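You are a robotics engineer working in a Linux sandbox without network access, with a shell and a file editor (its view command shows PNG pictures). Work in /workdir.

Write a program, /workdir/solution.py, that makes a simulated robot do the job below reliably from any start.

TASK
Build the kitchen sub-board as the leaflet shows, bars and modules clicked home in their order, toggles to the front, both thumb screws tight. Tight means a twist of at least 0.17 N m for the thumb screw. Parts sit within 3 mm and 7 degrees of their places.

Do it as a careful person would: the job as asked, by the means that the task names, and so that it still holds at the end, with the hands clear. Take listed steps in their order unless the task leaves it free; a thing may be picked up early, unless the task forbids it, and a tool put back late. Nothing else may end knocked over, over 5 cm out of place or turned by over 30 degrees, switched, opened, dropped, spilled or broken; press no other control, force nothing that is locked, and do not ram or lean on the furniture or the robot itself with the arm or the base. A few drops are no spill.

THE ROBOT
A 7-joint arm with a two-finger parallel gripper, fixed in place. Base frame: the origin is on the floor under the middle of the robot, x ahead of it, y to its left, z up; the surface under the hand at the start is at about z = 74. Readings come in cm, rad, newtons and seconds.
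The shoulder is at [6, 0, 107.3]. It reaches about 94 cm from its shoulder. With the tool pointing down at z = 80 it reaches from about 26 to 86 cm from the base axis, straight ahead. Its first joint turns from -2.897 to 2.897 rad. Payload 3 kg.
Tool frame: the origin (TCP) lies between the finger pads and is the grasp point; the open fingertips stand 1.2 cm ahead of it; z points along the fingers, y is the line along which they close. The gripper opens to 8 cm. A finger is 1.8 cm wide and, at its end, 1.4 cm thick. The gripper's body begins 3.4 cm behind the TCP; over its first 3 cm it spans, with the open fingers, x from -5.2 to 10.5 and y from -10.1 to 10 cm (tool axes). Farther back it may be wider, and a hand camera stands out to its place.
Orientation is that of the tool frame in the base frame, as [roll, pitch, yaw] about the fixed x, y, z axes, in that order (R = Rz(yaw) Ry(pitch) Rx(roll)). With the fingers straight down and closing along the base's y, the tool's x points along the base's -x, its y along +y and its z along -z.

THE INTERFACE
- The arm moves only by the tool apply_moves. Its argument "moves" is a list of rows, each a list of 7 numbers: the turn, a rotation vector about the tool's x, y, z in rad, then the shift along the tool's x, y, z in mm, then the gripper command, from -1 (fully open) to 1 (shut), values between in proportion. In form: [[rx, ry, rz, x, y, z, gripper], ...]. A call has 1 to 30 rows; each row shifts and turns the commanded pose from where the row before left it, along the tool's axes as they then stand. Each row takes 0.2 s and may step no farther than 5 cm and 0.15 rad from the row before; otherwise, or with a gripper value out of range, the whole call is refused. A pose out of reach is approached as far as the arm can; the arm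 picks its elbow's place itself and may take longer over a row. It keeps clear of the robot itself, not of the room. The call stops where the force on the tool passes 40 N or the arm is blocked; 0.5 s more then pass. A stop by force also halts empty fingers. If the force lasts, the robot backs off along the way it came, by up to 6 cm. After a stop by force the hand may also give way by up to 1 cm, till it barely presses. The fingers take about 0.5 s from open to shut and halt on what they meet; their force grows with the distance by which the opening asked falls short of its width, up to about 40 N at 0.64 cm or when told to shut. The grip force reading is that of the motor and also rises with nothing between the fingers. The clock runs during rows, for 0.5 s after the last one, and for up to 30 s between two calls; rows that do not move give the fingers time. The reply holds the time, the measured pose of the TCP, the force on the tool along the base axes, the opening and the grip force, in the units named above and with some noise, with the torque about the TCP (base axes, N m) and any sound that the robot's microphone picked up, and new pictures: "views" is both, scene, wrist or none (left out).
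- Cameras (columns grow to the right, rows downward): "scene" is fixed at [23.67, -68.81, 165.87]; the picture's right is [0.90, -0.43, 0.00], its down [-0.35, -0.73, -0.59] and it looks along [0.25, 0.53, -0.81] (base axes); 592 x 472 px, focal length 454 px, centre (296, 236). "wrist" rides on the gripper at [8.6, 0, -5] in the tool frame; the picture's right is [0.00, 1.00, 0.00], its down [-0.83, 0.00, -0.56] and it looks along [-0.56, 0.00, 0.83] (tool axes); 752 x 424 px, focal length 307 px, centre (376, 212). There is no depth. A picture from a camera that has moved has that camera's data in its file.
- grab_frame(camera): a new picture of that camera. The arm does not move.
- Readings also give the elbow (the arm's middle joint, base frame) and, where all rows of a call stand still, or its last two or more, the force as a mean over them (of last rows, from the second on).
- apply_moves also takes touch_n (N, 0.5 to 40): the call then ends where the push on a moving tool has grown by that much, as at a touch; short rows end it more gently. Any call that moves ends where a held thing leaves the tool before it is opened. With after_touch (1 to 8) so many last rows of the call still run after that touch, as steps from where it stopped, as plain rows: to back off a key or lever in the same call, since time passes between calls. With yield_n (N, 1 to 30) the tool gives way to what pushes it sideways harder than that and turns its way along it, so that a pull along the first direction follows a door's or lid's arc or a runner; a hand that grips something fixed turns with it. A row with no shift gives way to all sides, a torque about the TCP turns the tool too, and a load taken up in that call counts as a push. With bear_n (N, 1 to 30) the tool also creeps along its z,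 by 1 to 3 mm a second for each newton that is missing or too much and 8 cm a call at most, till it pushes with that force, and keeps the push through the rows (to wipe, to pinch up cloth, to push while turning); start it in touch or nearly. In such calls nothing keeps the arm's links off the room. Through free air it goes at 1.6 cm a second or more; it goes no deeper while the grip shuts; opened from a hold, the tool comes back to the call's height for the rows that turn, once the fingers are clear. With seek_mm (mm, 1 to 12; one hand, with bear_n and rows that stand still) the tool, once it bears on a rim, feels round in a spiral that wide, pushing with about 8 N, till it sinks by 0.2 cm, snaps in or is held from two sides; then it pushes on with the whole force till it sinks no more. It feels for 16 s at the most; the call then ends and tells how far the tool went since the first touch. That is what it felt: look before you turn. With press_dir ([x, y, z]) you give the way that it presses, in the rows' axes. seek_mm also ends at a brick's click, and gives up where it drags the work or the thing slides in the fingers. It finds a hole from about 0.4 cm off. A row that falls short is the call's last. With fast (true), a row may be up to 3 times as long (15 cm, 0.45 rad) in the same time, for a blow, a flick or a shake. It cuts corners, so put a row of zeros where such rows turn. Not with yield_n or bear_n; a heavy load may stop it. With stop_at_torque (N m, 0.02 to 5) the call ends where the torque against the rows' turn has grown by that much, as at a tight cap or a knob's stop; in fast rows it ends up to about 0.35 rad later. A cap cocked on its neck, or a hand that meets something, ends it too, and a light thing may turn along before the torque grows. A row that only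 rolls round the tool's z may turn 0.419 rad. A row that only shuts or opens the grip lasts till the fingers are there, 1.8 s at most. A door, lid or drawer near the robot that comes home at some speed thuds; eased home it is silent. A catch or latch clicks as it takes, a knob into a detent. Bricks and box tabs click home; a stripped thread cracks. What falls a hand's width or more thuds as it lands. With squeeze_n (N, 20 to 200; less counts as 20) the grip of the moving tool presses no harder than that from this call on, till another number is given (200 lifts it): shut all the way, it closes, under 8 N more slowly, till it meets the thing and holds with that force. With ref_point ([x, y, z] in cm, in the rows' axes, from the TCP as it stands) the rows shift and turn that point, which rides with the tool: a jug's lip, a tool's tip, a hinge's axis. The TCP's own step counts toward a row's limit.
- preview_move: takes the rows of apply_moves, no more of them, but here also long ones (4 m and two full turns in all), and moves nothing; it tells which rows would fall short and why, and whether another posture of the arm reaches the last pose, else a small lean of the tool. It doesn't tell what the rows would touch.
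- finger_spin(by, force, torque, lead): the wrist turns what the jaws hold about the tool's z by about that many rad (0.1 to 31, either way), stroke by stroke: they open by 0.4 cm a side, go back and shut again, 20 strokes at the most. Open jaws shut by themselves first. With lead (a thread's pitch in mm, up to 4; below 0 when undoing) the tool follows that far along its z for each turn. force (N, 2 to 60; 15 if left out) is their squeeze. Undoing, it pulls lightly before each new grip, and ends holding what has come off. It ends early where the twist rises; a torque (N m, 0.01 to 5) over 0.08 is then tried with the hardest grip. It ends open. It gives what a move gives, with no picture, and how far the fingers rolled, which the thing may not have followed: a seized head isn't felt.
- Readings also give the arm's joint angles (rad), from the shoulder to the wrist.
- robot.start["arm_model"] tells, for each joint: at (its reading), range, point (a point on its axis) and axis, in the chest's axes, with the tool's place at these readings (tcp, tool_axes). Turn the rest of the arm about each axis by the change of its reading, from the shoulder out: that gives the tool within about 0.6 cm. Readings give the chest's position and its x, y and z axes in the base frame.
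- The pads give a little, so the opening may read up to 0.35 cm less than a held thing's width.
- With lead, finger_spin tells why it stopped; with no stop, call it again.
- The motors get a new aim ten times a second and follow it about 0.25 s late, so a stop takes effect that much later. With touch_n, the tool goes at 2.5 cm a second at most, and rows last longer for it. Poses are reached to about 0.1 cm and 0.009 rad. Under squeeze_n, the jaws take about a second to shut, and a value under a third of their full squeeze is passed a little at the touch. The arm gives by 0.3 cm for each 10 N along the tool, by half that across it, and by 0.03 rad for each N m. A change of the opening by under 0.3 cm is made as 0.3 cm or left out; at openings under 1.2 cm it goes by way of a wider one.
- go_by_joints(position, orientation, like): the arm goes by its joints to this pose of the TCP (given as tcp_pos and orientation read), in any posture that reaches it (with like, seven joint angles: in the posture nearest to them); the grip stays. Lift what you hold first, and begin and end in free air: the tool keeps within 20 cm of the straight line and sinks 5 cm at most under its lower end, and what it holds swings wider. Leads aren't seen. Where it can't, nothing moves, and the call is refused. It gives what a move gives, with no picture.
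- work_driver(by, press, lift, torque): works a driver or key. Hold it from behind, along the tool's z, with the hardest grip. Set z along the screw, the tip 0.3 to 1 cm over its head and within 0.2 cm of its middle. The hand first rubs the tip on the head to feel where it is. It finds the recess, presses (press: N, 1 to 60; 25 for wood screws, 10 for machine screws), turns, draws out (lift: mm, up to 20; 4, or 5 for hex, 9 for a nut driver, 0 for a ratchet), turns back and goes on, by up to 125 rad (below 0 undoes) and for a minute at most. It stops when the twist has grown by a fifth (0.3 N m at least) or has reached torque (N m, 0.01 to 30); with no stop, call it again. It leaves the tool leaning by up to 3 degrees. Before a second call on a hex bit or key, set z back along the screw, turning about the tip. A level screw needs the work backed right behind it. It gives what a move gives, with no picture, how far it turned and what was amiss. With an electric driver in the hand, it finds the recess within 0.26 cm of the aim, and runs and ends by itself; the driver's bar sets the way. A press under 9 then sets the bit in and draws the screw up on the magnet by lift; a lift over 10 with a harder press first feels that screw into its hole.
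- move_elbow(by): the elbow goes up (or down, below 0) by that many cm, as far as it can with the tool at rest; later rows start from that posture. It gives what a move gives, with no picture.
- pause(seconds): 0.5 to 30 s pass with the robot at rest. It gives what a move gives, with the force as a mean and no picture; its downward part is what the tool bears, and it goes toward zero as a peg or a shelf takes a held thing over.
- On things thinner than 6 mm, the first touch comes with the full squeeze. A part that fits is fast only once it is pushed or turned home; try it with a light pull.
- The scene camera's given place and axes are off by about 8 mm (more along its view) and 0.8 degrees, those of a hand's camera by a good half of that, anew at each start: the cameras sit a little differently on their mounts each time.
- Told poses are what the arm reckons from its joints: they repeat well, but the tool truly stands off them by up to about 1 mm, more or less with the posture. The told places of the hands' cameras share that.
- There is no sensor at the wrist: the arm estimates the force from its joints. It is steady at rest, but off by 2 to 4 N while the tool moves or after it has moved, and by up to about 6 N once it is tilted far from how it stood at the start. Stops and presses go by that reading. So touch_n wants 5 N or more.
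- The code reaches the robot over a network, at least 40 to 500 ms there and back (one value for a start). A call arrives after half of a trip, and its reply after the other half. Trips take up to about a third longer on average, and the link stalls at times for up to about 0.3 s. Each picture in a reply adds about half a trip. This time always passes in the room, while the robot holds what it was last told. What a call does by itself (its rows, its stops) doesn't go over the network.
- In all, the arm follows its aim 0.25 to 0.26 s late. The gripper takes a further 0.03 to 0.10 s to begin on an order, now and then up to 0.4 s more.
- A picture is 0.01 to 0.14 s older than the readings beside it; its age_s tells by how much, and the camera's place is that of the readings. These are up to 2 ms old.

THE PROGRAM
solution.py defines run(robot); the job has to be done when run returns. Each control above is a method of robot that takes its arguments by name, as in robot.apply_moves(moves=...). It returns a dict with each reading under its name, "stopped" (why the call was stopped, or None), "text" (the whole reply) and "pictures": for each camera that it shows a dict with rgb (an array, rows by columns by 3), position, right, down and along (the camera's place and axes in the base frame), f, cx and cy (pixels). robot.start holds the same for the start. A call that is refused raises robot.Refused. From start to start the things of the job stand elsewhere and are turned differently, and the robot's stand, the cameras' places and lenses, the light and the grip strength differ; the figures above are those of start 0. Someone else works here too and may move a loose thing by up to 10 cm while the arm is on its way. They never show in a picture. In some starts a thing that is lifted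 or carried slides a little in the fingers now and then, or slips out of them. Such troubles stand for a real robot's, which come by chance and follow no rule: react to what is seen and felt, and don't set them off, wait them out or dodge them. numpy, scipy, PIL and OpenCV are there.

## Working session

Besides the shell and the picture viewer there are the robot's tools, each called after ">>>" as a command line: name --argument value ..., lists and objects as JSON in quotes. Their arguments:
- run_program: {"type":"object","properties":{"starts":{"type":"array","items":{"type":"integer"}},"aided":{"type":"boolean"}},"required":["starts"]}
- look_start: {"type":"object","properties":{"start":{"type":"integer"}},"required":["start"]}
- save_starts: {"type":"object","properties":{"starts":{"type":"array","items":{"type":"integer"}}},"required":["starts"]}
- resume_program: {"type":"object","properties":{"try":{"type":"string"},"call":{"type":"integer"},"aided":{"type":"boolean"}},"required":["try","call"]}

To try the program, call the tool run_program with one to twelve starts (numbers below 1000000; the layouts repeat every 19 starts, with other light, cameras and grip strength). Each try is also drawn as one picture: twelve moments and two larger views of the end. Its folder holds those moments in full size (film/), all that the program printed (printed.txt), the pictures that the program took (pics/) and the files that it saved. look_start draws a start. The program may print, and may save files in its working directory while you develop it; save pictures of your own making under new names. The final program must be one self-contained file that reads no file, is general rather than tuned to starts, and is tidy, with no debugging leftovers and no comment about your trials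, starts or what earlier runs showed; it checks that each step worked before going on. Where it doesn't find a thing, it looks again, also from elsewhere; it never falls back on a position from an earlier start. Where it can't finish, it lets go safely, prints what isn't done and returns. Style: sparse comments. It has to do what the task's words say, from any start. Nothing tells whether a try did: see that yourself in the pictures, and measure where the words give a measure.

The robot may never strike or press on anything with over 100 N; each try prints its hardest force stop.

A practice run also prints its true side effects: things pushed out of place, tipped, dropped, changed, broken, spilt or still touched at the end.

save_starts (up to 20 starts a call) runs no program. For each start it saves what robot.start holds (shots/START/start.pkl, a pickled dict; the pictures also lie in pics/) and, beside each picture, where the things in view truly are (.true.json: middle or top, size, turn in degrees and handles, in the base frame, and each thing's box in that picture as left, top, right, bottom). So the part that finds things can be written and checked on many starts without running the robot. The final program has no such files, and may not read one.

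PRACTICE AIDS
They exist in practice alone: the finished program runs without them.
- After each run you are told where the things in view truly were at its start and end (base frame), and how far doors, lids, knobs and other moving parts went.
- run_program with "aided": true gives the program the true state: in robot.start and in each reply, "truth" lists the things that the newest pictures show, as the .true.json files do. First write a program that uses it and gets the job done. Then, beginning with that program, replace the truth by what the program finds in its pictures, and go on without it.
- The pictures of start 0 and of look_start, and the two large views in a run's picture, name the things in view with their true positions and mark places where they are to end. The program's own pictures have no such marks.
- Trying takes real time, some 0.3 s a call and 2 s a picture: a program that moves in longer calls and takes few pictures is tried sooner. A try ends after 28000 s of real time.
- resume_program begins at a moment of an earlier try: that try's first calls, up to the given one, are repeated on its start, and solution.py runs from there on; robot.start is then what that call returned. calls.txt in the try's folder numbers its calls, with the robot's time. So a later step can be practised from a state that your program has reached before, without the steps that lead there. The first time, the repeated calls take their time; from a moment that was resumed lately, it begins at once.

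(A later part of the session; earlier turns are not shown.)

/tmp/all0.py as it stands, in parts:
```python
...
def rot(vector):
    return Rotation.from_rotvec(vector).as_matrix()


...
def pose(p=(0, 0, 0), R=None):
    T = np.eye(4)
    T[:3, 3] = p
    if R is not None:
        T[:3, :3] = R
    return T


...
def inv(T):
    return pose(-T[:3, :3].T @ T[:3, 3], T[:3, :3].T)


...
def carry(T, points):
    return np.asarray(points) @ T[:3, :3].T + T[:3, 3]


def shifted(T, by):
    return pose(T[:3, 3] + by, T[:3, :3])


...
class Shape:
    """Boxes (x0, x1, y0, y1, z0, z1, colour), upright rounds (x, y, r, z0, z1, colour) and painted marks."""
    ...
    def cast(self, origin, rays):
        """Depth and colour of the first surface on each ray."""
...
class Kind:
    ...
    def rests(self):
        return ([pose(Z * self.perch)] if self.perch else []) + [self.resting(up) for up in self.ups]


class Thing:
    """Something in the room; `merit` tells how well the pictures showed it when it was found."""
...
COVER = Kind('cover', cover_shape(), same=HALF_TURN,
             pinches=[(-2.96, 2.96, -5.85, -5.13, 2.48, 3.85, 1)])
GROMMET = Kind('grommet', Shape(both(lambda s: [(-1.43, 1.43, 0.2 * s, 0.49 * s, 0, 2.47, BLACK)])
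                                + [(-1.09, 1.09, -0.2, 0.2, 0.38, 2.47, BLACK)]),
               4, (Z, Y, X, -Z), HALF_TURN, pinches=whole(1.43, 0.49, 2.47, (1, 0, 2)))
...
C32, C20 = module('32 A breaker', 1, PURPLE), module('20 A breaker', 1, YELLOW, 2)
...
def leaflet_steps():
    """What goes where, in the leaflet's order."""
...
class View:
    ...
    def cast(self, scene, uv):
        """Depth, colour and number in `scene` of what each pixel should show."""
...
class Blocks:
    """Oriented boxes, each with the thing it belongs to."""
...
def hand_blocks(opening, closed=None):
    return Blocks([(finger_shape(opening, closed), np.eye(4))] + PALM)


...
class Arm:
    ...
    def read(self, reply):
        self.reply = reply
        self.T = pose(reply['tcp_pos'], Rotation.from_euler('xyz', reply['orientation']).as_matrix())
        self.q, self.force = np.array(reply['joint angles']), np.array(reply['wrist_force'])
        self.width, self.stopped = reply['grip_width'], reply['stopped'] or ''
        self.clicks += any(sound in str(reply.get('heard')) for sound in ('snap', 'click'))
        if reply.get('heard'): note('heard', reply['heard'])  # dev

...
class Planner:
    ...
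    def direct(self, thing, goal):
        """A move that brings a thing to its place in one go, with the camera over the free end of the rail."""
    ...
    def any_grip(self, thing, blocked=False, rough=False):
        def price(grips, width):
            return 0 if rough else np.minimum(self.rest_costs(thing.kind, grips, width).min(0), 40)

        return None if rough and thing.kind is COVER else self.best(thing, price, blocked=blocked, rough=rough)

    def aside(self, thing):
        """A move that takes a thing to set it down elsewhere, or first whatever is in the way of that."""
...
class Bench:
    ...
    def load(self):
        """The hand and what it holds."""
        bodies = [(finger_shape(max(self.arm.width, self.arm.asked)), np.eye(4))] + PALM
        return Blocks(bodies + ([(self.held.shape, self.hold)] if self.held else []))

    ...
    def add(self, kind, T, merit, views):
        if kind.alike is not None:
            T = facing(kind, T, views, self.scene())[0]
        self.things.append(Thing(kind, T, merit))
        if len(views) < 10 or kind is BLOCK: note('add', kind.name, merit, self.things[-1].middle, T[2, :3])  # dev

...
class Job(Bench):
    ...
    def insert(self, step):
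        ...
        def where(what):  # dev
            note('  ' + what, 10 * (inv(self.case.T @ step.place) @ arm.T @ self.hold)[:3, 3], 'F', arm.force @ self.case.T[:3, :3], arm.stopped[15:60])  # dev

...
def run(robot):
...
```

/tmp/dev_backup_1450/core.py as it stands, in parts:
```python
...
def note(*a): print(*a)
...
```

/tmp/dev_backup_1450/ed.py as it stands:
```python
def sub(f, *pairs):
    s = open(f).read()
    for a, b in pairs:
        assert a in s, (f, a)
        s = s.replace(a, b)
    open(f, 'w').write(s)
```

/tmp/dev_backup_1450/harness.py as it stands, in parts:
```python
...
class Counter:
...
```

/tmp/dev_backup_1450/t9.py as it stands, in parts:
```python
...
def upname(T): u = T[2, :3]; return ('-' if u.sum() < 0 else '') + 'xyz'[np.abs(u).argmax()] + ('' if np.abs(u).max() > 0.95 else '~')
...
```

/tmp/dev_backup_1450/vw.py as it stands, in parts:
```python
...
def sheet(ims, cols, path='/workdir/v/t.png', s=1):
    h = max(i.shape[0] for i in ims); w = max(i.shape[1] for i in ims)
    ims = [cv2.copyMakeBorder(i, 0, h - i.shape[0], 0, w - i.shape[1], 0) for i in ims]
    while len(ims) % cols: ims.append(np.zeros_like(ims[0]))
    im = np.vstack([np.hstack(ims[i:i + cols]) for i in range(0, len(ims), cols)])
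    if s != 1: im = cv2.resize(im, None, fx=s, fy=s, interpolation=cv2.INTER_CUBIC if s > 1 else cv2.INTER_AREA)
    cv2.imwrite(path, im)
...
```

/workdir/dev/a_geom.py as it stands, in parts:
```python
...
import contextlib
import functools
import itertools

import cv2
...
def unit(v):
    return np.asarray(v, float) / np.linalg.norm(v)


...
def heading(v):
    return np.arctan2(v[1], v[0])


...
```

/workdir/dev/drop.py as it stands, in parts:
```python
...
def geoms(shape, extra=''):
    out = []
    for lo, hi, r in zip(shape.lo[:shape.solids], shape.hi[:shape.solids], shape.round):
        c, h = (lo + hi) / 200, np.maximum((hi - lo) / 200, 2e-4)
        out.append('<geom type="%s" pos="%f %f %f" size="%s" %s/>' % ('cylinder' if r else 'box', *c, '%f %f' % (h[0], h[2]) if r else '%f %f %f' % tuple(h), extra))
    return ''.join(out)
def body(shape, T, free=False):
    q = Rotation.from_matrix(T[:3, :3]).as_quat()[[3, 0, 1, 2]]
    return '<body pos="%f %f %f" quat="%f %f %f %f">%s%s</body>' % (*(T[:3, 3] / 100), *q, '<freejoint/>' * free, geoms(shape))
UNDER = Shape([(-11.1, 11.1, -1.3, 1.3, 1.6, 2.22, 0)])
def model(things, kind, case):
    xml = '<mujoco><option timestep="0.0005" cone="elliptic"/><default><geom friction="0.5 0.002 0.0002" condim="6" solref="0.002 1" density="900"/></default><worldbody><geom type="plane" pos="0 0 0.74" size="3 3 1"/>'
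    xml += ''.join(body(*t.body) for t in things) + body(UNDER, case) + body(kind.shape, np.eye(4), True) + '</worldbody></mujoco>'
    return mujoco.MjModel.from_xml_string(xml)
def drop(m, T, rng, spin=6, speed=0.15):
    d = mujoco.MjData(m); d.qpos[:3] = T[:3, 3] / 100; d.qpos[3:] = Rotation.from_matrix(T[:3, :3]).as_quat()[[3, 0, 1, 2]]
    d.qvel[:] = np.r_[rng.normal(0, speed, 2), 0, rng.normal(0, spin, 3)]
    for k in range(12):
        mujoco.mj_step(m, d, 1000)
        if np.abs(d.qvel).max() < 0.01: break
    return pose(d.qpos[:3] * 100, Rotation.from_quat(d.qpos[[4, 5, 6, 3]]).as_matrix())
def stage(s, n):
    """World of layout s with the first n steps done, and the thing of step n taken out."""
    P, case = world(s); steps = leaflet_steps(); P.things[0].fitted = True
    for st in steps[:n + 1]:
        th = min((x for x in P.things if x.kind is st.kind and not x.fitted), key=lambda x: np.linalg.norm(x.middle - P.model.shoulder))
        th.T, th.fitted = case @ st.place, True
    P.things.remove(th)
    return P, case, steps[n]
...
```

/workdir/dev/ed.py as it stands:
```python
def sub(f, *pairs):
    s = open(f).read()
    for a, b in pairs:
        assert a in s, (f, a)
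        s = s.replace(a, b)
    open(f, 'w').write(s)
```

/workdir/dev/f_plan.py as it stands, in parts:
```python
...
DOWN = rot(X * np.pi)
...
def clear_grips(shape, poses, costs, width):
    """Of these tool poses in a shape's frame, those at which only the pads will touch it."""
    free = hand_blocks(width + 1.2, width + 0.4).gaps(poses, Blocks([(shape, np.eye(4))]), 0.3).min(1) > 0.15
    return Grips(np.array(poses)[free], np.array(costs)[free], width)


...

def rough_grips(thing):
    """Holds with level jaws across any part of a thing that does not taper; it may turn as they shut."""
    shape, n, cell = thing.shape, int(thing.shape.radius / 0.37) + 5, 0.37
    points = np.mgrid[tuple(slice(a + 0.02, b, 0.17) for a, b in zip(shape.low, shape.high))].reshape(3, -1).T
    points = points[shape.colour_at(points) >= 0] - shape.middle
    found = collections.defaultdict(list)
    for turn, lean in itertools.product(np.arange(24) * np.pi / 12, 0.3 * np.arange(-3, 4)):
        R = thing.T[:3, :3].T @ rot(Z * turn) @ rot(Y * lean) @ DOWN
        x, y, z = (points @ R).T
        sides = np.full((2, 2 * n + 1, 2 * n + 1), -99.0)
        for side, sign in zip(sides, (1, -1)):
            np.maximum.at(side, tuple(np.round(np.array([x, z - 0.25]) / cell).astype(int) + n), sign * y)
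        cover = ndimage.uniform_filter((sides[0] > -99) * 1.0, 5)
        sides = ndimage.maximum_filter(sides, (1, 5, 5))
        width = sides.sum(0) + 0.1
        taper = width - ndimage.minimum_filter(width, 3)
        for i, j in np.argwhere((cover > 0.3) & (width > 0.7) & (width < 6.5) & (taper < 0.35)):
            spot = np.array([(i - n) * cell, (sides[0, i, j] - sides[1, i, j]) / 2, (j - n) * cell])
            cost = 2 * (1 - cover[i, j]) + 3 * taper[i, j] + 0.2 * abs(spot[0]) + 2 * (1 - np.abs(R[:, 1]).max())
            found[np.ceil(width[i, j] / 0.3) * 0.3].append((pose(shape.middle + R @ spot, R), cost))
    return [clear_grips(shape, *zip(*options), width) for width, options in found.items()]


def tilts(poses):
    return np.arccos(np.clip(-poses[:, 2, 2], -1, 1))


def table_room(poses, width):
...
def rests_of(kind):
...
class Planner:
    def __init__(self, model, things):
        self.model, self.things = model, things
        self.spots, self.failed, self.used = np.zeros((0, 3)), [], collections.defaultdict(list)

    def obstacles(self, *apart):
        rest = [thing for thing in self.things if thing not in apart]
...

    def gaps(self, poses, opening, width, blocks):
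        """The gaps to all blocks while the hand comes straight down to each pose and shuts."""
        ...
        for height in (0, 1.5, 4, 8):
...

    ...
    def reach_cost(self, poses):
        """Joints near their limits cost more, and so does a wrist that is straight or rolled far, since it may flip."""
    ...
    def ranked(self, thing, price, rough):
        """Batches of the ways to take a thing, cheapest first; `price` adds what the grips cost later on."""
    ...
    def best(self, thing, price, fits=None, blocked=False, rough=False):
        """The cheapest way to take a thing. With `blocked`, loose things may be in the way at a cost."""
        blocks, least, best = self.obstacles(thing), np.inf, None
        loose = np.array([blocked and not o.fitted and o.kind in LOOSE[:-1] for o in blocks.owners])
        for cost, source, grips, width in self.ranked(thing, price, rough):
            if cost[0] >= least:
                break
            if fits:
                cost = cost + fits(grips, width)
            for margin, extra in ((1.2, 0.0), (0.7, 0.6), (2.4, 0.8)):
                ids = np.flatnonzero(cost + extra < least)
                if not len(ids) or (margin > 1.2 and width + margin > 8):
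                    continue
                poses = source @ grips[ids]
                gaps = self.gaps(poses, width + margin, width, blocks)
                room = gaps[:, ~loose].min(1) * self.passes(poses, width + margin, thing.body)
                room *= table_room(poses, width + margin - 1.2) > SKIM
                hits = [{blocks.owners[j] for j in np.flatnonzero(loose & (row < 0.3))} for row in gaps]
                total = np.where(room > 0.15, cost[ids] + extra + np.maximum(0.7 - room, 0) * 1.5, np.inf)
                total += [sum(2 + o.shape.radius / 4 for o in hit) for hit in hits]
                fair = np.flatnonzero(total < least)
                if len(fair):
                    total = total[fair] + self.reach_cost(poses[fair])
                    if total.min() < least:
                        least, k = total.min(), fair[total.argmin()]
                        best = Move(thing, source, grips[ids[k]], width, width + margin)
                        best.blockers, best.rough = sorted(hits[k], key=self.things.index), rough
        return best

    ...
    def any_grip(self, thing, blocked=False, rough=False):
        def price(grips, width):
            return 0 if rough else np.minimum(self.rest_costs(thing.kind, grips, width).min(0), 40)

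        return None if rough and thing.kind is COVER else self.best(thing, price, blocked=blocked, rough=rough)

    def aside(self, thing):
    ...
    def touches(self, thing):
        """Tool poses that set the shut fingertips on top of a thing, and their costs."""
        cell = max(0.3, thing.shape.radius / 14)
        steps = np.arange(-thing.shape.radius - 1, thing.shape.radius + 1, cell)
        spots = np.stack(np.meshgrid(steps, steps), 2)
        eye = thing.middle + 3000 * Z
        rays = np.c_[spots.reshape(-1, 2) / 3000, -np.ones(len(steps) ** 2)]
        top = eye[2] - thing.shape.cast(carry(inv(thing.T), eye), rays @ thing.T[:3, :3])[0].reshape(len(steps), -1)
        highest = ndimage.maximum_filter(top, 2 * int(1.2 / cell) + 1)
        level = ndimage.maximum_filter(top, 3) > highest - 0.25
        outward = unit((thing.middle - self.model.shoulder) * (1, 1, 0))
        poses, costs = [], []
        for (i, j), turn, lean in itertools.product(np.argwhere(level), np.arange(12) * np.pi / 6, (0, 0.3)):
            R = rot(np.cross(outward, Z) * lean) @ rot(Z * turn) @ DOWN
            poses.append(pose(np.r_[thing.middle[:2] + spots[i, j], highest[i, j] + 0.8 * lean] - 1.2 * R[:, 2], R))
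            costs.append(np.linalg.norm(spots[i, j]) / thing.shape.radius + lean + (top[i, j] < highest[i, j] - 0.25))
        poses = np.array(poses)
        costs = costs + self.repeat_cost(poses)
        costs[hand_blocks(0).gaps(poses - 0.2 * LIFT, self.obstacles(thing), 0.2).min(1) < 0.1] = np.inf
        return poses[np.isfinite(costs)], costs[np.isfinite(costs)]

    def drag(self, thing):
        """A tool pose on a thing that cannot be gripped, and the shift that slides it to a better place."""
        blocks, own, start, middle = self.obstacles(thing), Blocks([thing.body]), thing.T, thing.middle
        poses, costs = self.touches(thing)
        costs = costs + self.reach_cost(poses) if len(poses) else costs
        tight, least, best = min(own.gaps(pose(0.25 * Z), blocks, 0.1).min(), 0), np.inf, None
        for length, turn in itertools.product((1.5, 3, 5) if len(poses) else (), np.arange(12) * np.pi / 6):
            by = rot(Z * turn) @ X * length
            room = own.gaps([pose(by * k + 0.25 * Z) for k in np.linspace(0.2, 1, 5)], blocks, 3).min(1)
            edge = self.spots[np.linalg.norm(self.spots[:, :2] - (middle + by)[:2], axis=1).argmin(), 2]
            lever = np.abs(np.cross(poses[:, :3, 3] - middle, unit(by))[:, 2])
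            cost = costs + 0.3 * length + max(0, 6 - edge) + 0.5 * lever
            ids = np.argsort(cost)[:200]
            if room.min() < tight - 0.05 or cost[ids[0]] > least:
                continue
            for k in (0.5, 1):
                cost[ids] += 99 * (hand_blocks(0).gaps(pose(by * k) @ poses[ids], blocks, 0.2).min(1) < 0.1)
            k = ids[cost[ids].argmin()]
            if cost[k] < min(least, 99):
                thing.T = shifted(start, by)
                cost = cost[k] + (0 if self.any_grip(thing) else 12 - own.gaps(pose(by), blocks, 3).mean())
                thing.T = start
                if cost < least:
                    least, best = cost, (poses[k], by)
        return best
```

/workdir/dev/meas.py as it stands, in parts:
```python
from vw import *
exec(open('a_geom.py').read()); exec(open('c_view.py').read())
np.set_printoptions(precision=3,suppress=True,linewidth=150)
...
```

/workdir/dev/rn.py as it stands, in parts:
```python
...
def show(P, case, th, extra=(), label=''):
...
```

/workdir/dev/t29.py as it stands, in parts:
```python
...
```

View /workdir/v/t.png

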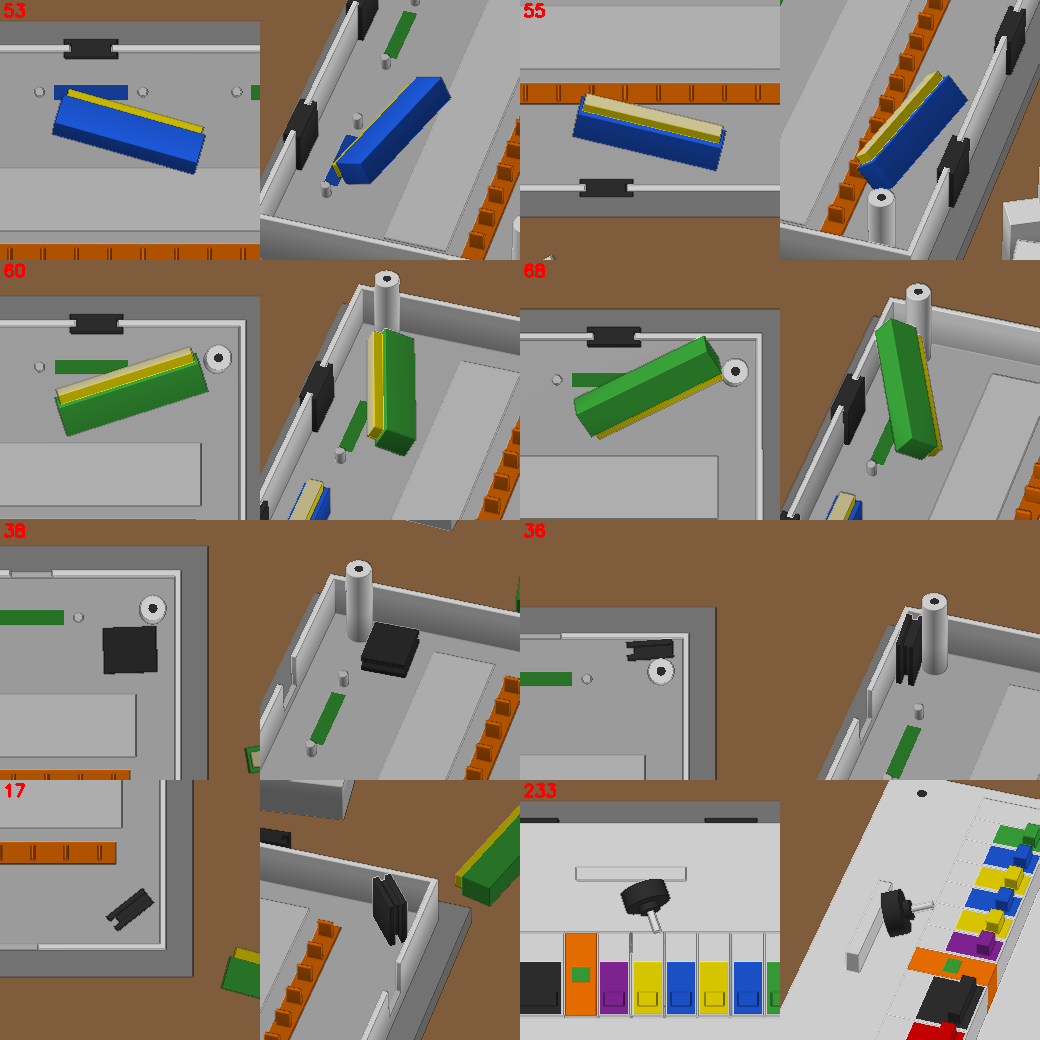

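```bash
cd /workdir/dev; export OMP_NUM_THREADS=1 OPENBLAS_NUM_THREADS=1
cat > mkhard.py <<'E'
from drop import *
rng = np.random.default_rng(int(sys.argv[1])); out = []; total = collections.Counter(); t0 = time.time()
Planner.aside0 = lambda P, th: P.any_grip(th)
while time.time() - t0 < float(sys.argv[2]):
    n = int(rng.choice([0, 1, 2, 3, 4, 4, 4, 5, 5, 5, 9, 19, 18])); s = int(rng.integers(19)); P, case, st = stage(s, n); m = model(P.things, st.kind, case)
    at = st.place[:3, 3] * (1, 1, 0) + np.r_[rng.normal(0, 1.5, 2), 0] if rng.random() < 0.6 else np.r_[rng.uniform(-13, 13), rng.uniform(-8, 8), 0]
    T = drop(m, case @ pose(at + Z * (rng.uniform(6, 11) if n < 9 else 11), rot(Z * rng.normal(0, 0.3)) @ rot(rng.normal(0, 0.25, 3))), rng); mid = carry(inv(case) @ T, st.kind.shape.middle)
    if not (np.abs(mid[:2]) < (16.5, 11.3)).all(): continue
    th = Thing(st.kind, T); P.things.append(th); total[st.kind.name] += 1
    if not (P.direct(th, case @ st.place) or P.any_grip(th) or P.any_grip(th, True)): out.append((s, n, T))
pickle.dump(out, open('/tmp/drops%s.pkl' % sys.argv[1], 'wb')); print(total, collections.Counter(leaflet_steps()[n].kind.name for s, n, T in out))
E
(python mkhard.py 2 300 & python mkhard.py 3 300; wait)
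cat > toy.py <<'E'
from drop import *
def hand_model(things, kind, case, tool, mu=1.0):
    q = Rotation.from_matrix(tool[:3, :3]).as_quat()[[3, 0, 1, 2]]
    xml = '<mujoco><option timestep="0.0005" cone="elliptic" impratio="10" integrator="implicitfast"/><default><geom friction="0.4 0.002 0.0002" condim="4" solref="0.003 1" density="900"/></default><worldbody><geom type="plane" pos="0 0 0.74" size="3 3 1"/>'
    xml += ''.join(body(*t.body) for t in things) + body(UNDER, case) + body(kind.shape, np.eye(4), True)
    xml += '<body pos="%f %f %f" gravcomp="1"><inertial pos="0 0 0" mass="1" diaginertia="1e-3 1e-3 1e-3"/>' % tuple(tool[:3, 3] / 100)
    xml += ''.join('<joint name="j%d" type="slide" axis="%d %d %d" damping="120"/>' % (k, *np.eye(3)[k]) for k in range(3)) + '<body quat="%f %f %f %f">' % tuple(q)
    for s in (1, -1):
        f = Shape([(-0.9, 0.9, 0, 1.42 * s, -0.75, 1.2, 0), (-1, 1, 0.2 * s, 2.0 * s, -1.8, -0.75, 0), (-1.05, 1.05, 0.3 * s, 2.65 * s, -3.5, -1.8, 0)])
        xml += '<body gravcomp="1"><joint name="f%d" type="slide" axis="0 %d 0" damping="150" armature="0.3" range="0 0.04"/>%s</body>' % (s > 0, s, geoms(f, 'friction="%f 0.005 0.0001" contype="2" conaffinity="1"' % mu))
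    xml += '</body></body></worldbody><equality><joint joint1="f0" joint2="f1" solref="0.002 1"/></equality><actuator>'
    xml += ''.join('<position joint="j%d" kp="%d"/>' % (k, (6600, 6600, 3300)[k]) for k in range(3)) + ''.join('<position joint="f%d" kp="8000" forcerange="-22 22"/>' % k for k in range(2)) + '</actuator></mujoco>'
    return mujoco.MjModel.from_xml_string(xml)
class Toy:
    def __init__(s, P, th, case, tool, opening, rng, mu=1.0):
        tool = shifted(tool, rng.normal(0, 0.05, 3)); s.m = hand_model([t for t in P.things if t is not th], th.kind, case, tool, mu); s.d = d = mujoco.MjData(s.m)
        d.qpos[:3] = th.T[:3, 3] / 100; d.qpos[3:7] = Rotation.from_matrix(th.T[:3, :3]).as_quat()[[3, 0, 1, 2]]
        d.qpos[9] = d.ctrl[2] = 0.04; d.qpos[10:] = d.ctrl[3:] = opening / 200
    def force(s): return s.d.actuator_force[:3]
    def go(s, by, touch=99, bear=0):
        n = max(1, int(np.linalg.norm(by) / 0.02))
        for k in range(n):
            s.d.ctrl[:3] += np.array(by) / n / 100
            if bear: s.d.ctrl[2] -= (bear + s.force()[2]) * 2e-6
            mujoco.mj_step(s.m, s.d, 16)
            if np.linalg.norm(s.force()) > touch: return False
        return True
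    def jaws(s, w): s.d.ctrl[3:] = w / 200; mujoco.mj_step(s.m, s.d, 1200)
    @property
    def T(s): return pose(s.d.qpos[:3] * 100, Rotation.from_quat(s.d.qpos[[4, 5, 6, 3]]).as_matrix())
    def leave(s): s.go(Z * 6); mujoco.mj_step(s.m, s.d, 2000); return s.T
def take(P, case, m, rng):
    th = m.thing; t = Toy(P, th, case, m.source @ m.grip, m.opening, rng); t.go(-Z * 4, 11)
    if t.d.qpos[9] > 0.003: return 'blocked', t.leave()
    t.d.ctrl[2] = t.d.qpos[9]; t.jaws(-1); w = t.d.qpos[10:].sum() * 100; z = carry(t.T, th.shape.middle)[2]
    if w > 0.25 and t.go(Z * 2, 23):
        t.go(Z * 4); mujoco.mj_step(t.m, t.d, 1000)
        if carry(t.T, th.shape.middle)[2] > z + 4.5: return 'ok', t.T
    t.jaws(m.opening); return 'miss', t.leave()
def drag(P, case, th, tool, by, rng):
    t = Toy(P, th, case, tool, 0, rng, 0.8)
    if not t.go(-Z * 4.8, 8): t.go(by, 40, 7)
    return t.leave()
E
cat > t31.py <<'E'
from toy import *
cases = sum((pickle.load(open('/tmp/drops%s.pkl' % k, 'rb')) for k in sys.argv[1].split(',')), []); part, parts = int(sys.argv[2]), int(sys.argv[3]); only = eval(sys.argv[4]) if len(sys.argv) > 4 else None
for i, (s, n, T) in enumerate(cases):
    if i % parts != part or only is not None and i not in only: continue
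    rng = np.random.default_rng(i); P, case, st = stage(s, n); th = Thing(st.kind, T); P.things.append(th); t = time.time(); out = []
    head = '%d %s %s %s t%.0f' % (i, st.kind.name[:5], carry(inv(case) @ T, st.kind.shape.middle).round(1), upname(T), np.degrees(np.arccos(np.abs(T[2, :3]).max())))
    for k in range(7):
        m = P.direct(th, case @ st.place) or P.aside(th); dr = None
        if hasattr(P, 'rescue') and not m: m, dr = P.rescue(th)
        if m and m.thing is not th: out.append('other ok'); break
        if m:
            res, T = take(P, case, m, rng); out.append('%s:%s' % ('R' if m.rough else 'G', res))
            if res == 'ok': break
            P.failed.append(m.source @ m.grip); th.T = T; continue
        dr = dr or P.drag(th)
        if not dr: out.append('NONE'); break
        P.failed.append(dr[0]); before = th.middle; th.T = drag(P, case, th, *dr, rng); out.append('D%.1f/%.1f' % (np.linalg.norm(th.middle - before), np.linalg.norm(dr[1])))
    print(head, ' '.join(out), 'GOOD' if out[-1].endswith('ok') else 'BAD', '%.0fs' % (time.time() - t), flush=True)
E
```

```text
Counter({'grommet': 49, 'neutral bar': 45, 'earth bar': 30, 'thumb screw': 11, 'surge cartridge': 8}) Counter({'earth bar': 13, 'grommet': 13, 'neutral bar': 11, 'thumb screw': 2, 'surge cartridge': 1})
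Counter({'neutral bar': 42, 'grommet': 34, 'earth bar': 27, 'thumb screw': 11, 'surge cartridge': 9}) Counter({'neutral bar': 14, 'grommet': 9, 'earth bar': 7, 'thumb screw': 2, 'surge cartridge': 1})
```

```bash
cd /workdir/dev; export OMP_NUM_THREADS=1 OPENBLAS_NUM_THREADS=1; (timeout 570 python t31.py 2,3 0 2 > /tmp/b0.txt 2>&1 & timeout 570 python t31.py 2,3 1 2 > /tmp/b1.txt 2>&1; wait); sort -n /tmp/b0.txt /tmp/b1.txt
```

```text
0 neutr [8.2 4.7 2.8] -y~ t29 D0.6/1.5 D0.3/1.5 D0.6/1.5 D2.2/5.0 D0.0/3.0 D0.0/3.0 D0.0/3.0 BAD 327s
1 neutr [-6.1  5.1  2.9] y~ t21 D1.4/1.5 R:ok GOOD 32s
3 earth [1.7 6.7 3.8] -z~ t46 R:miss D0.1/1.5 D0.0/1.5 D0.0/1.5 D0.0/1.5 D0.0/1.5 D0.0/1.5 BAD 76s
5 neutr [-6.1  3.2  2.5] -y~ t26 D0.3/1.5 D1.3/5.0 D0.9/1.5 D0.3/3.0 D0.8/1.5 D0.4/3.0 D1.3/1.5 BAD 264s
```

```bash
cd /workdir/dev; export OMP_NUM_THREADS=1 OPENBLAS_NUM_THREADS=1; cp f_plan.py /tmp/f_plan_old.py; cat > /tmp/e2.py <<'E'
import sys; sys.path.insert(0, '/workdir/dev')
from ed import sub
s = open('f_plan.py').read()
old = s[s.index('def rough_grips(thing):'):s.index('def tilts(poses):')]
sub('f_plan.py', (old, '''def rough_grips(thing):
    """Holds with level jaws across any part of a thing, also with the very tips; it may turn as they shut."""
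    shape, cell, far = thing.shape, 0.12, 3000
    steps = np.arange(-shape.radius - 1.3, shape.radius + 1.3, cell)
    x, z = np.meshgrid(steps, steps, indexing='ij')
    columns, rows = np.indices(x.shape) % 3 == 0
    found = collections.defaultdict(list)
    for turn, lean in itertools.product(np.arange(12) * np.pi / 12, 0.3 * np.arange(-3, 4)):
        R = thing.T[:3, :3].T @ rot(Z * turn) @ rot(Y * lean) @ DOWN
        aside = np.c_[x.ravel(), 0 * x.ravel(), z.ravel() + 0.22] @ R.T / far
        sides = [far - shape.cast(shape.middle + far * y, aside - y)[0] for y in (R[:, 1], -R[:, 1])]
        sides = np.maximum(sides, -99).reshape(2, *x.shape)
        cover = ndimage.uniform_filter((sides[0] > -99) * 1.0, 15)
        sides = ndimage.maximum_filter(sides, (1, 15, 15))
        width = sides.sum(0) + 0.05
        slope = (width - ndimage.minimum_filter(width, 3)) / cell
        taper = np.minimum(width - ndimage.minimum_filter(width, 7), 0.7)
        cost = 2 * (1 - cover) + 3 * np.exp(-cover / 0.12) + 2 * taper + slope + 0.2 * np.abs(x)
        cost += 2 * (1 - np.abs(R[:, 1]).max())
        fair = (cover > 0.09) & (width > 0.7) & (width < 6.5) & (slope < 1.2) & columns & (rows | (cover < 0.45))
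        spots = shape.middle + np.dstack([x, (sides[0] - sides[1]) / 2, z])[fair] @ R.T
        for spot, price, span in zip(spots, cost[fair], np.ceil(width[fair] / 0.15) * 0.15):
            found[span] += [(pose(spot, R * (side, side, 1)), price) for side in (1, -1)]
    return [clear_grips(shape, *zip(*options), width) for width, options in found.items()]


'''),
("""                total = np.where(room > 0.15, cost[ids]""", """                total = np.where(room > (0.06 if rough else 0.15), cost[ids]"""))
E
python /tmp/e2.py; cat > t32.py <<'E'
from toy import *
import cProfile, pstats
cases = pickle.load(open('/tmp/drops2.pkl', 'rb'))
s, n, T = cases[0]; P, case, st = stage(s, n); th = Thing(st.kind, T); P.things.append(th)
rests_of(th.kind)
def f():
    for k in (th, Thing(C20, C20.rests()[1]), Thing(GROMMET, GROMMET.rests()[1])):
        t = time.time(); g = rough_grips(k); print(sum(len(x.poses) for x in g), time.time() - t)
    t = time.time(); print(P.any_grip(th), time.time() - t)
    t = time.time(); m = P.any_grip(th, True, True); print(m, time.time() - t)
cProfile.run('f()', '/tmp/prof'); pstats.Stats('/tmp/prof').sort_stats('cumtime').print_stats(14)
E
python t32.py | cut -c1-150
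```

```text
5369 0.24776983261108398
6437 0.41951608657836914
17448 0.3885805606842041
None 0.6159446239471436
<core.Move object at 0x7f99e4311d10> 0.9323451519012451
Sun Dec 27 16:28:41 2026    /tmp/prof

         676489 function calls in 2.606 seconds

   Ordered by: cumulative time
   List reduced from 225 to 14 due to restriction <14>

   ncalls  tottime  percall  cumtime  percall filename:lineno(function)
        1    0.000    0.000    2.606    2.606 {built-in method builtins.exec}
        1    0.000    0.000    2.605    2.605 <string>:1(<module>)
        1    0.011    0.011    2.605    2.605 /workdir/dev/t32.py:6(f)
        2    0.000    0.000    1.548    0.774 /tmp/all3.py:1582(any_grip)
        2    0.038    0.019    1.548    0.774 /tmp/all3.py:1485(best)
     1091    0.864    0.001    1.543    0.001 /tmp/all3.py:1043(gaps)
        4    0.246    0.061    1.285    0.321 /tmp/all3.py:1327(rough_grips)
       82    0.007    0.000    0.668    0.008 /tmp/all3.py:1433(gaps)
       82    0.006    0.000    0.489    0.006 /tmp/all3.py:1440(passes)
      107    0.004    0.000    0.485    0.005 /tmp/all3.py:1290(clear_grips)
        2    0.007    0.003    0.277    0.138 /tmp/all3.py:1469(ranked)
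     2310    0.238    0.000    0.260    0.000 /tmp/all3.py:1033(placed)
    12551    0.253    0.000    0.253    0.000 {method 'reduce' of 'numpy.ufunc' objects}
      672    0.173    0.000    0.228    0.000 /tmp/all3.py:121(cast)
```

```bash
cd /workdir/dev; export OMP_NUM_THREADS=1 OPENBLAS_NUM_THREADS=1; sed -i 's/        dr = dr or P.drag(th)/        dr = dr or (None if os.environ.get("ND") else P.drag(th))/' t31.py; (ND=1 timeout 570 python t31.py 2,3 0 2 > /tmp/b0.txt 2>&1 & ND=1 timeout 570 python t31.py 2,3 1 2 > /tmp/b1.txt 2>&1; wait); sort -n /tmp/b0.txt /tmp/b1.txt
```

```text
0 neutr [8.2 4.7 2.8] -y~ t29 R:miss R:ok GOOD 9s
1 neutr [-6.1  5.1  2.9] y~ t21 R:ok GOOD 8s
2 neutr [-7.3  4.1  2.3] y t0 R:ok GOOD 8s
3 earth [1.7 6.7 3.8] -z~ t46 R:miss G:ok GOOD 3s
4 neutr [-4.8  4.3  2.5] y~ t28 R:ok GOOD 3s
5 neutr [-6.1  3.2  2.5] -y~ t26 R:ok GOOD 3s
6 gromm [-9.3 -5.8  2.8] z t0 R:miss G:ok GOOD 28s
7 neutr [-0.2  4.1  2.6] y~ t31 R:ok GOOD 3s
8 neutr [-6.8 -5.   2.3] -y t0 NONE BAD 7s
9 thumb [ 1.  -4.   7.5] x~ t37 R:ok GOOD 62s
10 neutr [-5.2 11.2  0.8] -y t0 NONE BAD 3s
11 earth [5.4 3.9 2.6] y~ t31 R:ok GOOD 3s
12 surge [5.2 2.7 2.9] x t14 R:ok GOOD 8s
13 earth [2.5 3.6 2.9] y~ t22 R:ok GOOD 4s
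14 neutr [-5.5  4.5  2.6] y~ t31 R:ok GOOD 3s
15 gromm [ 9.3 -5.2  2.2] y t3 R:ok GOOD 17s
16 neutr [-2.   3.8  2.8] y~ t18 R:ok GOOD 5s
17 neutr [-1.9  6.9  2.8] z t0 NONE BAD 7s
18 gromm [-9.4 -5.5  2.1] -y t0 R:ok GOOD 17s
19 earth [6.6 3.9 2.5] -y~ t25 R:ok GOOD 4s
20 thumb [ 2.7 -4.   7.9] -x t15 NONE BAD 68s
21 gromm [-7.   5.1  2.5] -y~ t19 R:ok GOOD 10s
22 gromm [-7.   6.   2.5] y~ t20 R:ok GOOD 10s
23 earth [0.5 3.1 2.5] -y~ t26 R:ok GOOD 4s
24 gromm [0.3 3.4 2.1] y t0 R:ok GOOD 11s
25 gromm [ 5.2 -7.   2.6] -y~ t25 R:ok GOOD 9s
26 neutr [-9.7 -0.3  3.6] -y~ t45 R:ok GOOD 1s
27 gromm [-8.5 -6.3  2.1] -y t0 NONE BAD 19s
28 earth [8.  6.6 4. ] y~ t37 R:ok GOOD 5s
29 neutr [-6.8  4.8  2.3] -y t0 R:ok GOOD 8s
30 neutr [-3.9  4.2  2.6] y~ t35 R:ok GOOD 2s
31 earth [1.8 5.9 3.6] y~ t35 R:miss R:miss NONE BAD 14s
32 gromm [10.2  5.5  3. ] x t0 R:ok GOOD 20s
33 earth [-9.8 -3.5  4.5] y~ t39 R:ok GOOD 4s
34 gromm [-8.2 -5.9  2.1] -y t0 R:ok GOOD 16s
35 earth [-6.3 -5.7  2.3] y t0 NONE BAD 8s
36 thumb [0.4 3.6 7.9] x t6 R:ok GOOD 61s
37 neutr [-7.9  4.5  2.5] -y~ t29 R:ok GOOD 3s
38 earth [5.9 5.2 2.8] y~ t34 R:ok GOOD 2s
39 gromm [ 4.4 -5.   2.2] -y t3 R:ok GOOD 12s
40 gromm [ 6.7 -5.7  2.1] -y t0 R:ok GOOD 12s
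41 earth [7.  4.9 2.9] -y~ t40 R:ok GOOD 2s
42 earth [3.8 5.  2.6] -y~ t34 R:ok GOOD 2s
43 neutr [-8.7 -1.   3.2] -y~ t26 R:ok GOOD 4s
44 gromm [-5.1  3.7  2.1] y t0 R:ok GOOD 14s
45 earth [0.2 5.3 3.3] -z t12 R:ok GOOD 7s
46 gromm [ 1.  -5.9  2.1] y t0 R:ok GOOD 12s
47 neutr [-1.7  4.8  2.8] -y~ t33 R:miss R:ok GOOD 9s
48 earth [5.  4.9 3.3] -y~ t45 R:ok GOOD 1s
49 gromm [-5.2 -4.6  2.2] y t3 R:ok GOOD 13s
50 gromm [11.1  2.7  2.5] y t18 R:ok GOOD 16s
51 thumb [-9.2 10.6  0.9] x~ t44 NONE BAD 4s
52 gromm [ 0.1 -6.3  3.1] x~ t30 R:ok GOOD 10s
53 neutr [-6.1  5.2  2.7] -y~ t20 R:ok GOOD 4s
54 gromm [ 7.5 -4.7  2.2] -y t3 R:ok GOOD 12s
55 earth [7.2 2.1 2.9] y~ t25 R:miss R:ok GOOD 7s
56 neutr [-11.1  -2.9   3.3] z t11 R:miss G:ok GOOD 8s
57 surge [3.4 2.5 3. ] x t14 R:ok GOOD 11s
58 neutr [ 0.4 -3.4  3.4] y~ t40 R:ok GOOD 1s
59 neutr [9.8 4.3 3.5] -y~ t37 NONE BAD 2s
60 earth [-8.6 -3.8  3.3] y~ t39 R:ok GOOD 1s
61 earth [8.  4.  2.5] y t13 R:ok GOOD 6s
62 earth [-2.7 -6.   2.8] z t0 NONE BAD 7s
63 earth [9.4 4.1 2.9] -y~ t37 R:miss G:ok GOOD 3s
64 gromm [7.2 5.9 2.6] -y~ t28 R:ok GOOD 11s
65 gromm [11.6  2.5  2.6] -y~ t20 NONE BAD 16s
66 gromm [-6.9 -5.6  2.1] -y t0 R:ok GOOD 15s
67 neutr [12.  -2.3  2.6] y~ t33 NONE BAD 1s
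68 neutr [-6.2  2.8  2.5] -y~ t27 R:ok GOOD 4s
69 neutr [-6.8  3.6  2.3] y t0 R:miss R:ok GOOD 17s
70 gromm [-10.9  -4.3   3.1] -y~ t21 R:ok GOOD 19s
71 neutr [-5.9  5.2  3.1] z~ t40 R:miss G:ok GOOD 2s
72 earth [3.1 4.3 2.5] -y t13 R:ok GOOD 7s
```

```bash
cd /workdir/dev; export OMP_NUM_THREADS=1 OPENBLAS_NUM_THREADS=1; cat > /tmp/e3.py <<'E'
import sys; sys.path.insert(0, '/workdir/dev')
from ed import sub
s = open('f_plan.py').read()
old = s[s.index('    def drag(self, thing):'):]
sub('f_plan.py', (old, '''    def slides(self, thing, lift):
        """Where a thing can be slid to over whatever is lower than `lift`: each shift with its first straight leg,
        the simplest first."""
        blocks, own = self.obstacles(thing), Blocks([thing.body])
        tight = min(own.gaps(pose(lift * Z), blocks, 0.1).min(), 0) - 0.05
        lengths = np.r_[np.arange(0.2, 4, 0.2), np.arange(4, 18.1, 0.4)]
        queue, seen = [(0.0, (0.0, 0.0, 0.0), ())], set()
        while queue:
            cost, by, first = heapq.heappop(queue)
            cell = tuple(np.round(np.divide(by, 0.6)))
            if cell in seen:
                continue
            seen.add(cell)
            if first:
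                yield np.array(by), np.array(first)
            for turn in heading(self.things[0].T[:, 0]) + np.arange(12) * np.pi / 6:
                ends = by + lengths[:, None] * rot(Z * turn)[:, 0]
                edge = self.spots[np.linalg.norm(self.spots[:, :2] - (thing.middle + ends)[:, None, :2], axis=2).argmin(1), 2]
                room = own.gaps([pose(end + lift * Z) for end in ends], blocks, 0.1).min(1)
                free = np.cumprod((room > tight) & (edge >= min(6, edge[0]))).sum()
                for k in {min(k, free - 1) for k in (5, 10, 16, 24, 34, 99)} if free > 2 else ():
                    heapq.heappush(queue, (cost + 4 + 0.3 * lengths[k], tuple(ends[k]), first or tuple(ends[k])))

    def drag(self, thing):
        """A tool pose on a thing that cannot be gripped, and the shift that slides it towards a place where it can."""
        blocks, middle = self.obstacles(thing), thing.middle
        poses, costs = self.touches(thing)
        grips = [(source @ grips[::3], width) for rough in (False, True)
                 for _, source, grips, width in self.ranked(thing, lambda *_: 0, rough)]

        @functools.lru_cache(None)
        def touch(*leg):
            if any(np.linalg.norm(middle - start) < 1 and unit(leg) @ unit(by) > 0.8 for start, by in self.dragged):
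                return None
            cost = costs + 0.5 * np.abs(np.cross(poses[:, :3, 3] - middle, unit(leg))[:, 2])
            tools = poses[np.argsort(cost)[:400]]
            for share in np.linspace(1, 0, int(np.linalg.norm(leg) / 1.5) + 2, endpoint=False):
                if len(tools):
                    tools = tools[hand_blocks(0).gaps(pose(np.multiply(leg, share)) @ tools, blocks, 0.2).min(1) > 0.1]
            return tools[0] if len(tools) else None

        def handy(by):
            tools = np.concatenate([np.zeros((0, 4, 4))] + [
                (pose(by) @ T)[hand_blocks(width + 0.7, width).gaps(pose(by) @ T, blocks, 0.3).min(1) > 0.15]
                for T, width in grips])
            return len(tools) > 2 and np.isfinite(self.reach_cost(tools[::len(tools) // 200 + 1])).sum() > 2

        for lift in (0.25, 1.3) if len(poses) else ():
            for by, leg in itertools.islice(self.slides(thing, lift), 150):
                if touch(*leg) is not None and handy(by + (lift - 0.25) * Z):
                    self.dragged.append((middle, leg))
                    return touch(*leg), leg + 0.4 * unit(leg)
        return None
'''),
("""        self.spots, self.failed, self.used = np.zeros((0, 3)), [], collections.defaultdict(list)
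""", """        self.spots, self.failed, self.dragged, self.used = np.zeros((0, 3)), [], [], collections.defaultdict(list)
"""),
("""        return poses[np.isfinite(costs)], costs[np.isfinite(costs)]
""", """        fair = np.argsort(costs)[:min(1500, np.isfinite(costs).sum())]
        poses, costs = poses[fair], costs[fair] + (self.reach_cost(poses[fair]) if len(fair) else 0)
        return poses[np.isfinite(costs)], costs[np.isfinite(costs)]
"""),
("""        return None if rough and thing.kind is COVER else self.best(thing, price, blocked=blocked, rough=rough)
""", """        return self.best(thing, price, blocked=blocked, rough=rough)
"""),
("""    for turn, lean in itertools.product(np.arange(12) * np.pi / 12, 0.3 * np.arange(-3, 4)):
""", """    for turn, lean in itertools.product(np.arange(12 * (thing.kind is not COVER)) * np.pi / 12, 0.3 * np.arange(-3, 4)):
"""))
sub('a_geom.py', ("import functools\n", "import functools\nimport heapq\n"))
E
python /tmp/e3.py; sed -i 's/min(1500, np.isfinite(costs).sum())\]/np.isfinite(costs).sum()]/' f_plan.py; sed -i 's/for k in range(7):/for k in range(10):/' t31.py
L="[8,10,17,20,27,31,35,51,59,62,65,67]"; (timeout 570 python t31.py 2,3 0 1 "[8,10,17,27,31,20]" > /tmp/b0.txt 2>&1 & timeout 570 python t31.py 2,3 0 1 "[35,51,59,62,65,67]" > /tmp/b1.txt 2>&1; wait); sort -n /tmp/b0.txt /tmp/b1.txt
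```

```text
8 neutr [-6.8 -5.   2.3] -y t0 D0.7/1.0 D1.6/1.6 D1.6/1.6 D0.6/1.6 D0.3/1.6 D1.5/1.6 NONE BAD 137s
10 neutr [-5.2 11.2  0.8] -y t0 D2.6/2.6 R:ok GOOD 7s
17 neutr [-1.9  6.9  2.8] z t0 D0.8/1.6 D0.4/1.6 D0.5/3.8 NONE BAD 37s
20 thumb [ 2.7 -4.   7.9] -x t15 D1.3/2.6 G:miss G:miss R:ok GOOD 135s
27 gromm [-8.5 -6.3  2.1] -y t0 D1.5/1.6 R:ok GOOD 44s
31 earth [1.8 5.9 3.6] y~ t35 R:miss R:miss D0.4/1.0 D0.7/1.6 D0.0/1.6 NONE BAD 59s
35 earth [-6.3 -5.7  2.3] y t0 D1.2/1.6 D0.3/1.6 D1.6/1.6 D1.6/1.6 D1.6/1.6 D1.4/1.6 D1.4/1.6 D2.4/2.6 D0.0/1.6 D1.6/1.6 BAD 321s
51 thumb [-9.2 10.6  0.9] x~ t44 D0.3/6.4 G:ok GOOD 11s
59 neutr [9.8 4.3 3.5] -y~ t37 D1.2/1.6 R:ok GOOD 11s
62 earth [-2.7 -6.   2.8] z t0 D1.6/1.6 G:ok GOOD 10s
65 gromm [11.6  2.5  2.6] -y~ t20 D2.5/2.6 G:ok GOOD 26s
67 neutr [12.  -2.3  2.6] y~ t33 D1.1/2.6 D1.0/1.2 D0.8/1.6 D0.9/1.2 D2.3/2.6 R:miss D1.3/1.6 NONE BAD 64s
```

```bash
cd /workdir/dev; export OMP_NUM_THREADS=1 OPENBLAS_NUM_THREADS=1; python - <<'E'
from ed import sub
sub('f_plan.py', ("""                    self.dragged.append((middle, leg))
""", """                    self.dragged.append((middle, leg))
                    note('  slide', lift, by @ self.things[0].T[:3, :3], leg @ self.things[0].T[:3, :3])  # dev
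"""))
E
cat > t33.py <<'E'
from toy import *
from rn import show
cases = sum((pickle.load(open('/tmp/drops%s.pkl' % k, 'rb')) for k in '23'), []); ims = []
for i in eval(sys.argv[1]):
    s, n, T = cases[i]; P, case, st = stage(s, n); th = Thing(st.kind, T); P.things.append(th); ims += show(P, case, th, label=str(i))
    print(i, [tuple((by @ case[:3, :3])[:2].round(1).tolist()) for by, leg in itertools.islice(P.slides(th, 0.25), 150)])
sheet(ims, 4)
E
python t33.py "[8,35,17,31,67,20]" | cut -c1-900
```

```text
8 [(-0.5, -0.3), (-0.0, -1.2), (0.6, -1.0), (1.0, -0.6), (1.2, -0.0), (1.9, -1.1), (2.2, -0.0), (3.4, -0.0), (6.0, -0.0), (10.0, -0.0), (0.3, 0.2), (1.1, -1.3), (0.5, -0.9), (-0.4, -1.0), (15.6, -0.0), (-0.2, -0.6), (2.2, -0.6), (1.6, -0.4), (2.1, -0.0), (-0.4, 0.0), (2.2, -1.2), (3.1, -1.1), (3.2, -0.6), (3.5, -1.1), (2.9, -0.3), (3.9, -1.0), (4.4, -0.0), (4.4, -0.6), (4.6, -0.0), (5.1, -1.0), (5.6, -0.0), (6.8, -0.0), (6.0, -1.0), (6.6, -1.0), (5.0, -0.6), (7.0, -0.6), (7.2, -0.0), (7.9, -1.1), (8.2, -0.0), (8.4, -1.4), (9.4, -0.0), (10.0, -1.2), (9.4, -1.0), (10.6, -1.0), (9.0, -0.6), (11.0, -0.6), (8.8, -0.0), (11.2, -0.0), (9.2, -1.4), (12.0, -0.0), (11.9, -1.1), (7.8, -0.0), (13.4, -0.0), (15.8, -0.6), (15.9, -0.5), (15.1, 0.3), (15.8, -1.0), (15.0, -1.0), (14.6, -0.6), (14.4, -0.0), (3.4, -0.6), (13.7, -1.1), (5.0, -1.0), (5.4, -0.6), (6.2, -0.4), (6.6, -0.6), (7.3, -1.0), (7.8, -
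35 [(-0.0, -0.6), (0.0, 0.6), (-0.4, -0.7), (-0.8, 0.0), (0.4, -0.7), (0.4, 0.7), (-0.9, -0.5), (-0.5, 0.9), (-1.0, 0.6), (1.0, -0.6), (1.2, -0.0), (1.0, 0.6), (1.4, 0.8), (2.2, -0.0), (3.4, -0.0), (6.0, -0.0), (10.0, -0.0), (-0.9, -0.4), (-0.6, 0.4), (0.9, -0.5), (15.2, -0.0), (1.4, -0.1), (0.8, 0.7), (2.1, -0.5), (2.2, 0.6), (-0.4, 0.9), (2.6, 0.8), (2.9, -0.4), (2.9, 0.5), (3.2, 0.6), (3.5, -0.4), (3.8, 0.7), (4.4, -0.0), (4.4, 0.6), (5.0, 0.9), (6.0, -0.6), (6.0, 0.6), (6.8, -0.0), (5.3, -0.4), (5.2, -0.0), (6.4, -0.7), (5.6, 0.7), (6.4, 0.7), (6.5, 0.9), (7.0, -0.6), (7.2, -0.0), (4.6, 0.8), (8.2, -0.0), (9.4, -0.0), (10.0, -0.6), (10.0, 0.6), (10.4, -0.7), (9.6, 0.7), (9.0, -0.6), (9.0, 0.6), (11.0, -0.6), (11.2, -0.0), (11.0, 0.6), (8.4, 0.9), (12.0, -0.0), (7.8, -0.0), (13.4, -0.0), (15.2, 0.7), (15.5, 0.5), (14.5, -0.4), (14.7, 0.9), (14.0, -0.0), (13.8, 0.8), (1.3, 0.9), (13.0,
17 [(-1.2, -0.0), (1.2, 0.0), (1.4, 0.0), (-2.2, -0.0), (-2.0, -0.0)]
31 [(-0.7, 0.4), (0.7, 0.4), (1.0, -0.6), (1.2, 0.0), (1.9, -1.1), (2.2, 0.0), (2.9, -1.7), (3.4, 0.0), (3.1, -1.8), (5.2, 0.0), (0.3, -0.3), (0.5, -0.9), (1.7, -0.2), (1.9, 0.4), (1.0, 0.4), (0.4, -1.6), (1.0, -1.8), (1.2, -1.2), (1.6, -1.6), (1.8, -1.0), (2.2, -0.6), (-0.9, 0.4), (0.3, -1.8), (1.2, -1.8), (2.6, -0.7), (0.2, -1.7), (2.0, -1.9), (2.8, -1.0), (2.9, -0.5), (3.2, -0.6), (3.6, -1.3), (4.1, -1.1), (4.4, 0.0), (4.1, -1.7), (4.4, -0.6), (2.9, 0.1), (5.1, -1.7), (5.3, -1.1), (5.0, -0.7), (4.6, -1.0), (5.8, -1.0), (5.5, -0.2), (6.2, -0.6), (6.3, -1.7), (6.6, -0.6), (6.5, -1.8), (7.1, -1.1), (7.1, -1.8), (7.3, -1.7), (-0.7, 0.3), (2.9, -1.8), (3.8, -0.7), (3.9, -1.8), (3.9, 0.2), (4.7, 0.1), (5.7, -0.2), (4.6, -1.8), (6.3, -1.1), (-1.4, -1.9), (5.4, -1.9), (5.5, 0.1), (7.4, -1.0), (6.3, -1.8), (-4.0, -1.9), (-8.0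, -1.9), (-10.8, -1.9), (-2.6, -1.9), (-3.6, -1.9), (7.4, -2.4), (-4.
67 [(-0.4, -0.7), (-0.4, 0.7), (-0.0, -1.2), (0.0, 1.2), (-0.0, -1.6), (0.0, 2.2), (0.0, 3.4), (-0.4, -1.7), (-0.4, 1.9), (-0.4, -0.9), (-0.0, -0.4), (-0.4, 2.9), (-0.0, 0.6), (-0.4, 3.7), (-0.0, 1.8), (-0.4, 0.3), (-0.4, 1.3), (0.0, 3.0), (-0.4, 2.5)]
20 [(0.5, -0.9), (1.0, -0.6), (-1.2, 0.0), (1.2, -0.0), (1.9, -1.1), (-2.2, 0.0), (2.2, -0.0), (2.9, -1.7), (-3.4, 0.0), (3.4, -0.0), (5.2, -3.0), (-6.0, 0.0), (6.0, -0.0), (8.7, -5.0), (-10.0, 0.0), (10.0, -0.0), (0.7, -0.1), (0.2, -0.6), (1.2, -1.0), (1.7, -0.9), (1.5, -0.3), (2.2, -0.6), (2.7, -0.9), (1.9, -2.3), (2.5, -2.1), (2.3, -1.9), (2.2, -1.2), (3.1, -1.1), (1.9, -3.3), (3.0, -3.0), (3.8, -2.2), (3.3, -1.9), (1.9, -1.7), (4.1, -1.1), (3.9, -0.9), (-4.4, 0.0), (4.4, -0.0), (2.3, -2.7), (3.5, -2.7), (4.0, -2.3), (4.1, -1.7), (3.4, -1.2), (3.5, -0.7), (-4.6, 0.0), (4.6, -0.0), (15.6, -9.0), (-18.0, 0.0), (18.0, -0.0), (2.9, -0.1), (1.9, -4.5), (3.6, -4.0), (2.9, -3.9), (1.8, -3.6), (4.0, -3.6), (2.2, -3.4), (3.9, -2.9), (4.8, -2.8), (4.5, -1.9), (5.1, -1.7), (5.3, -1.1), (4.8, -0.6), (-5.6, 0.0), (5.6, -0.0), (2.9, -5.1), (1.2, -4.6), (4.6, -4.6), (3.4, -3.4), (5.9, -3.4), (6.3, -
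```

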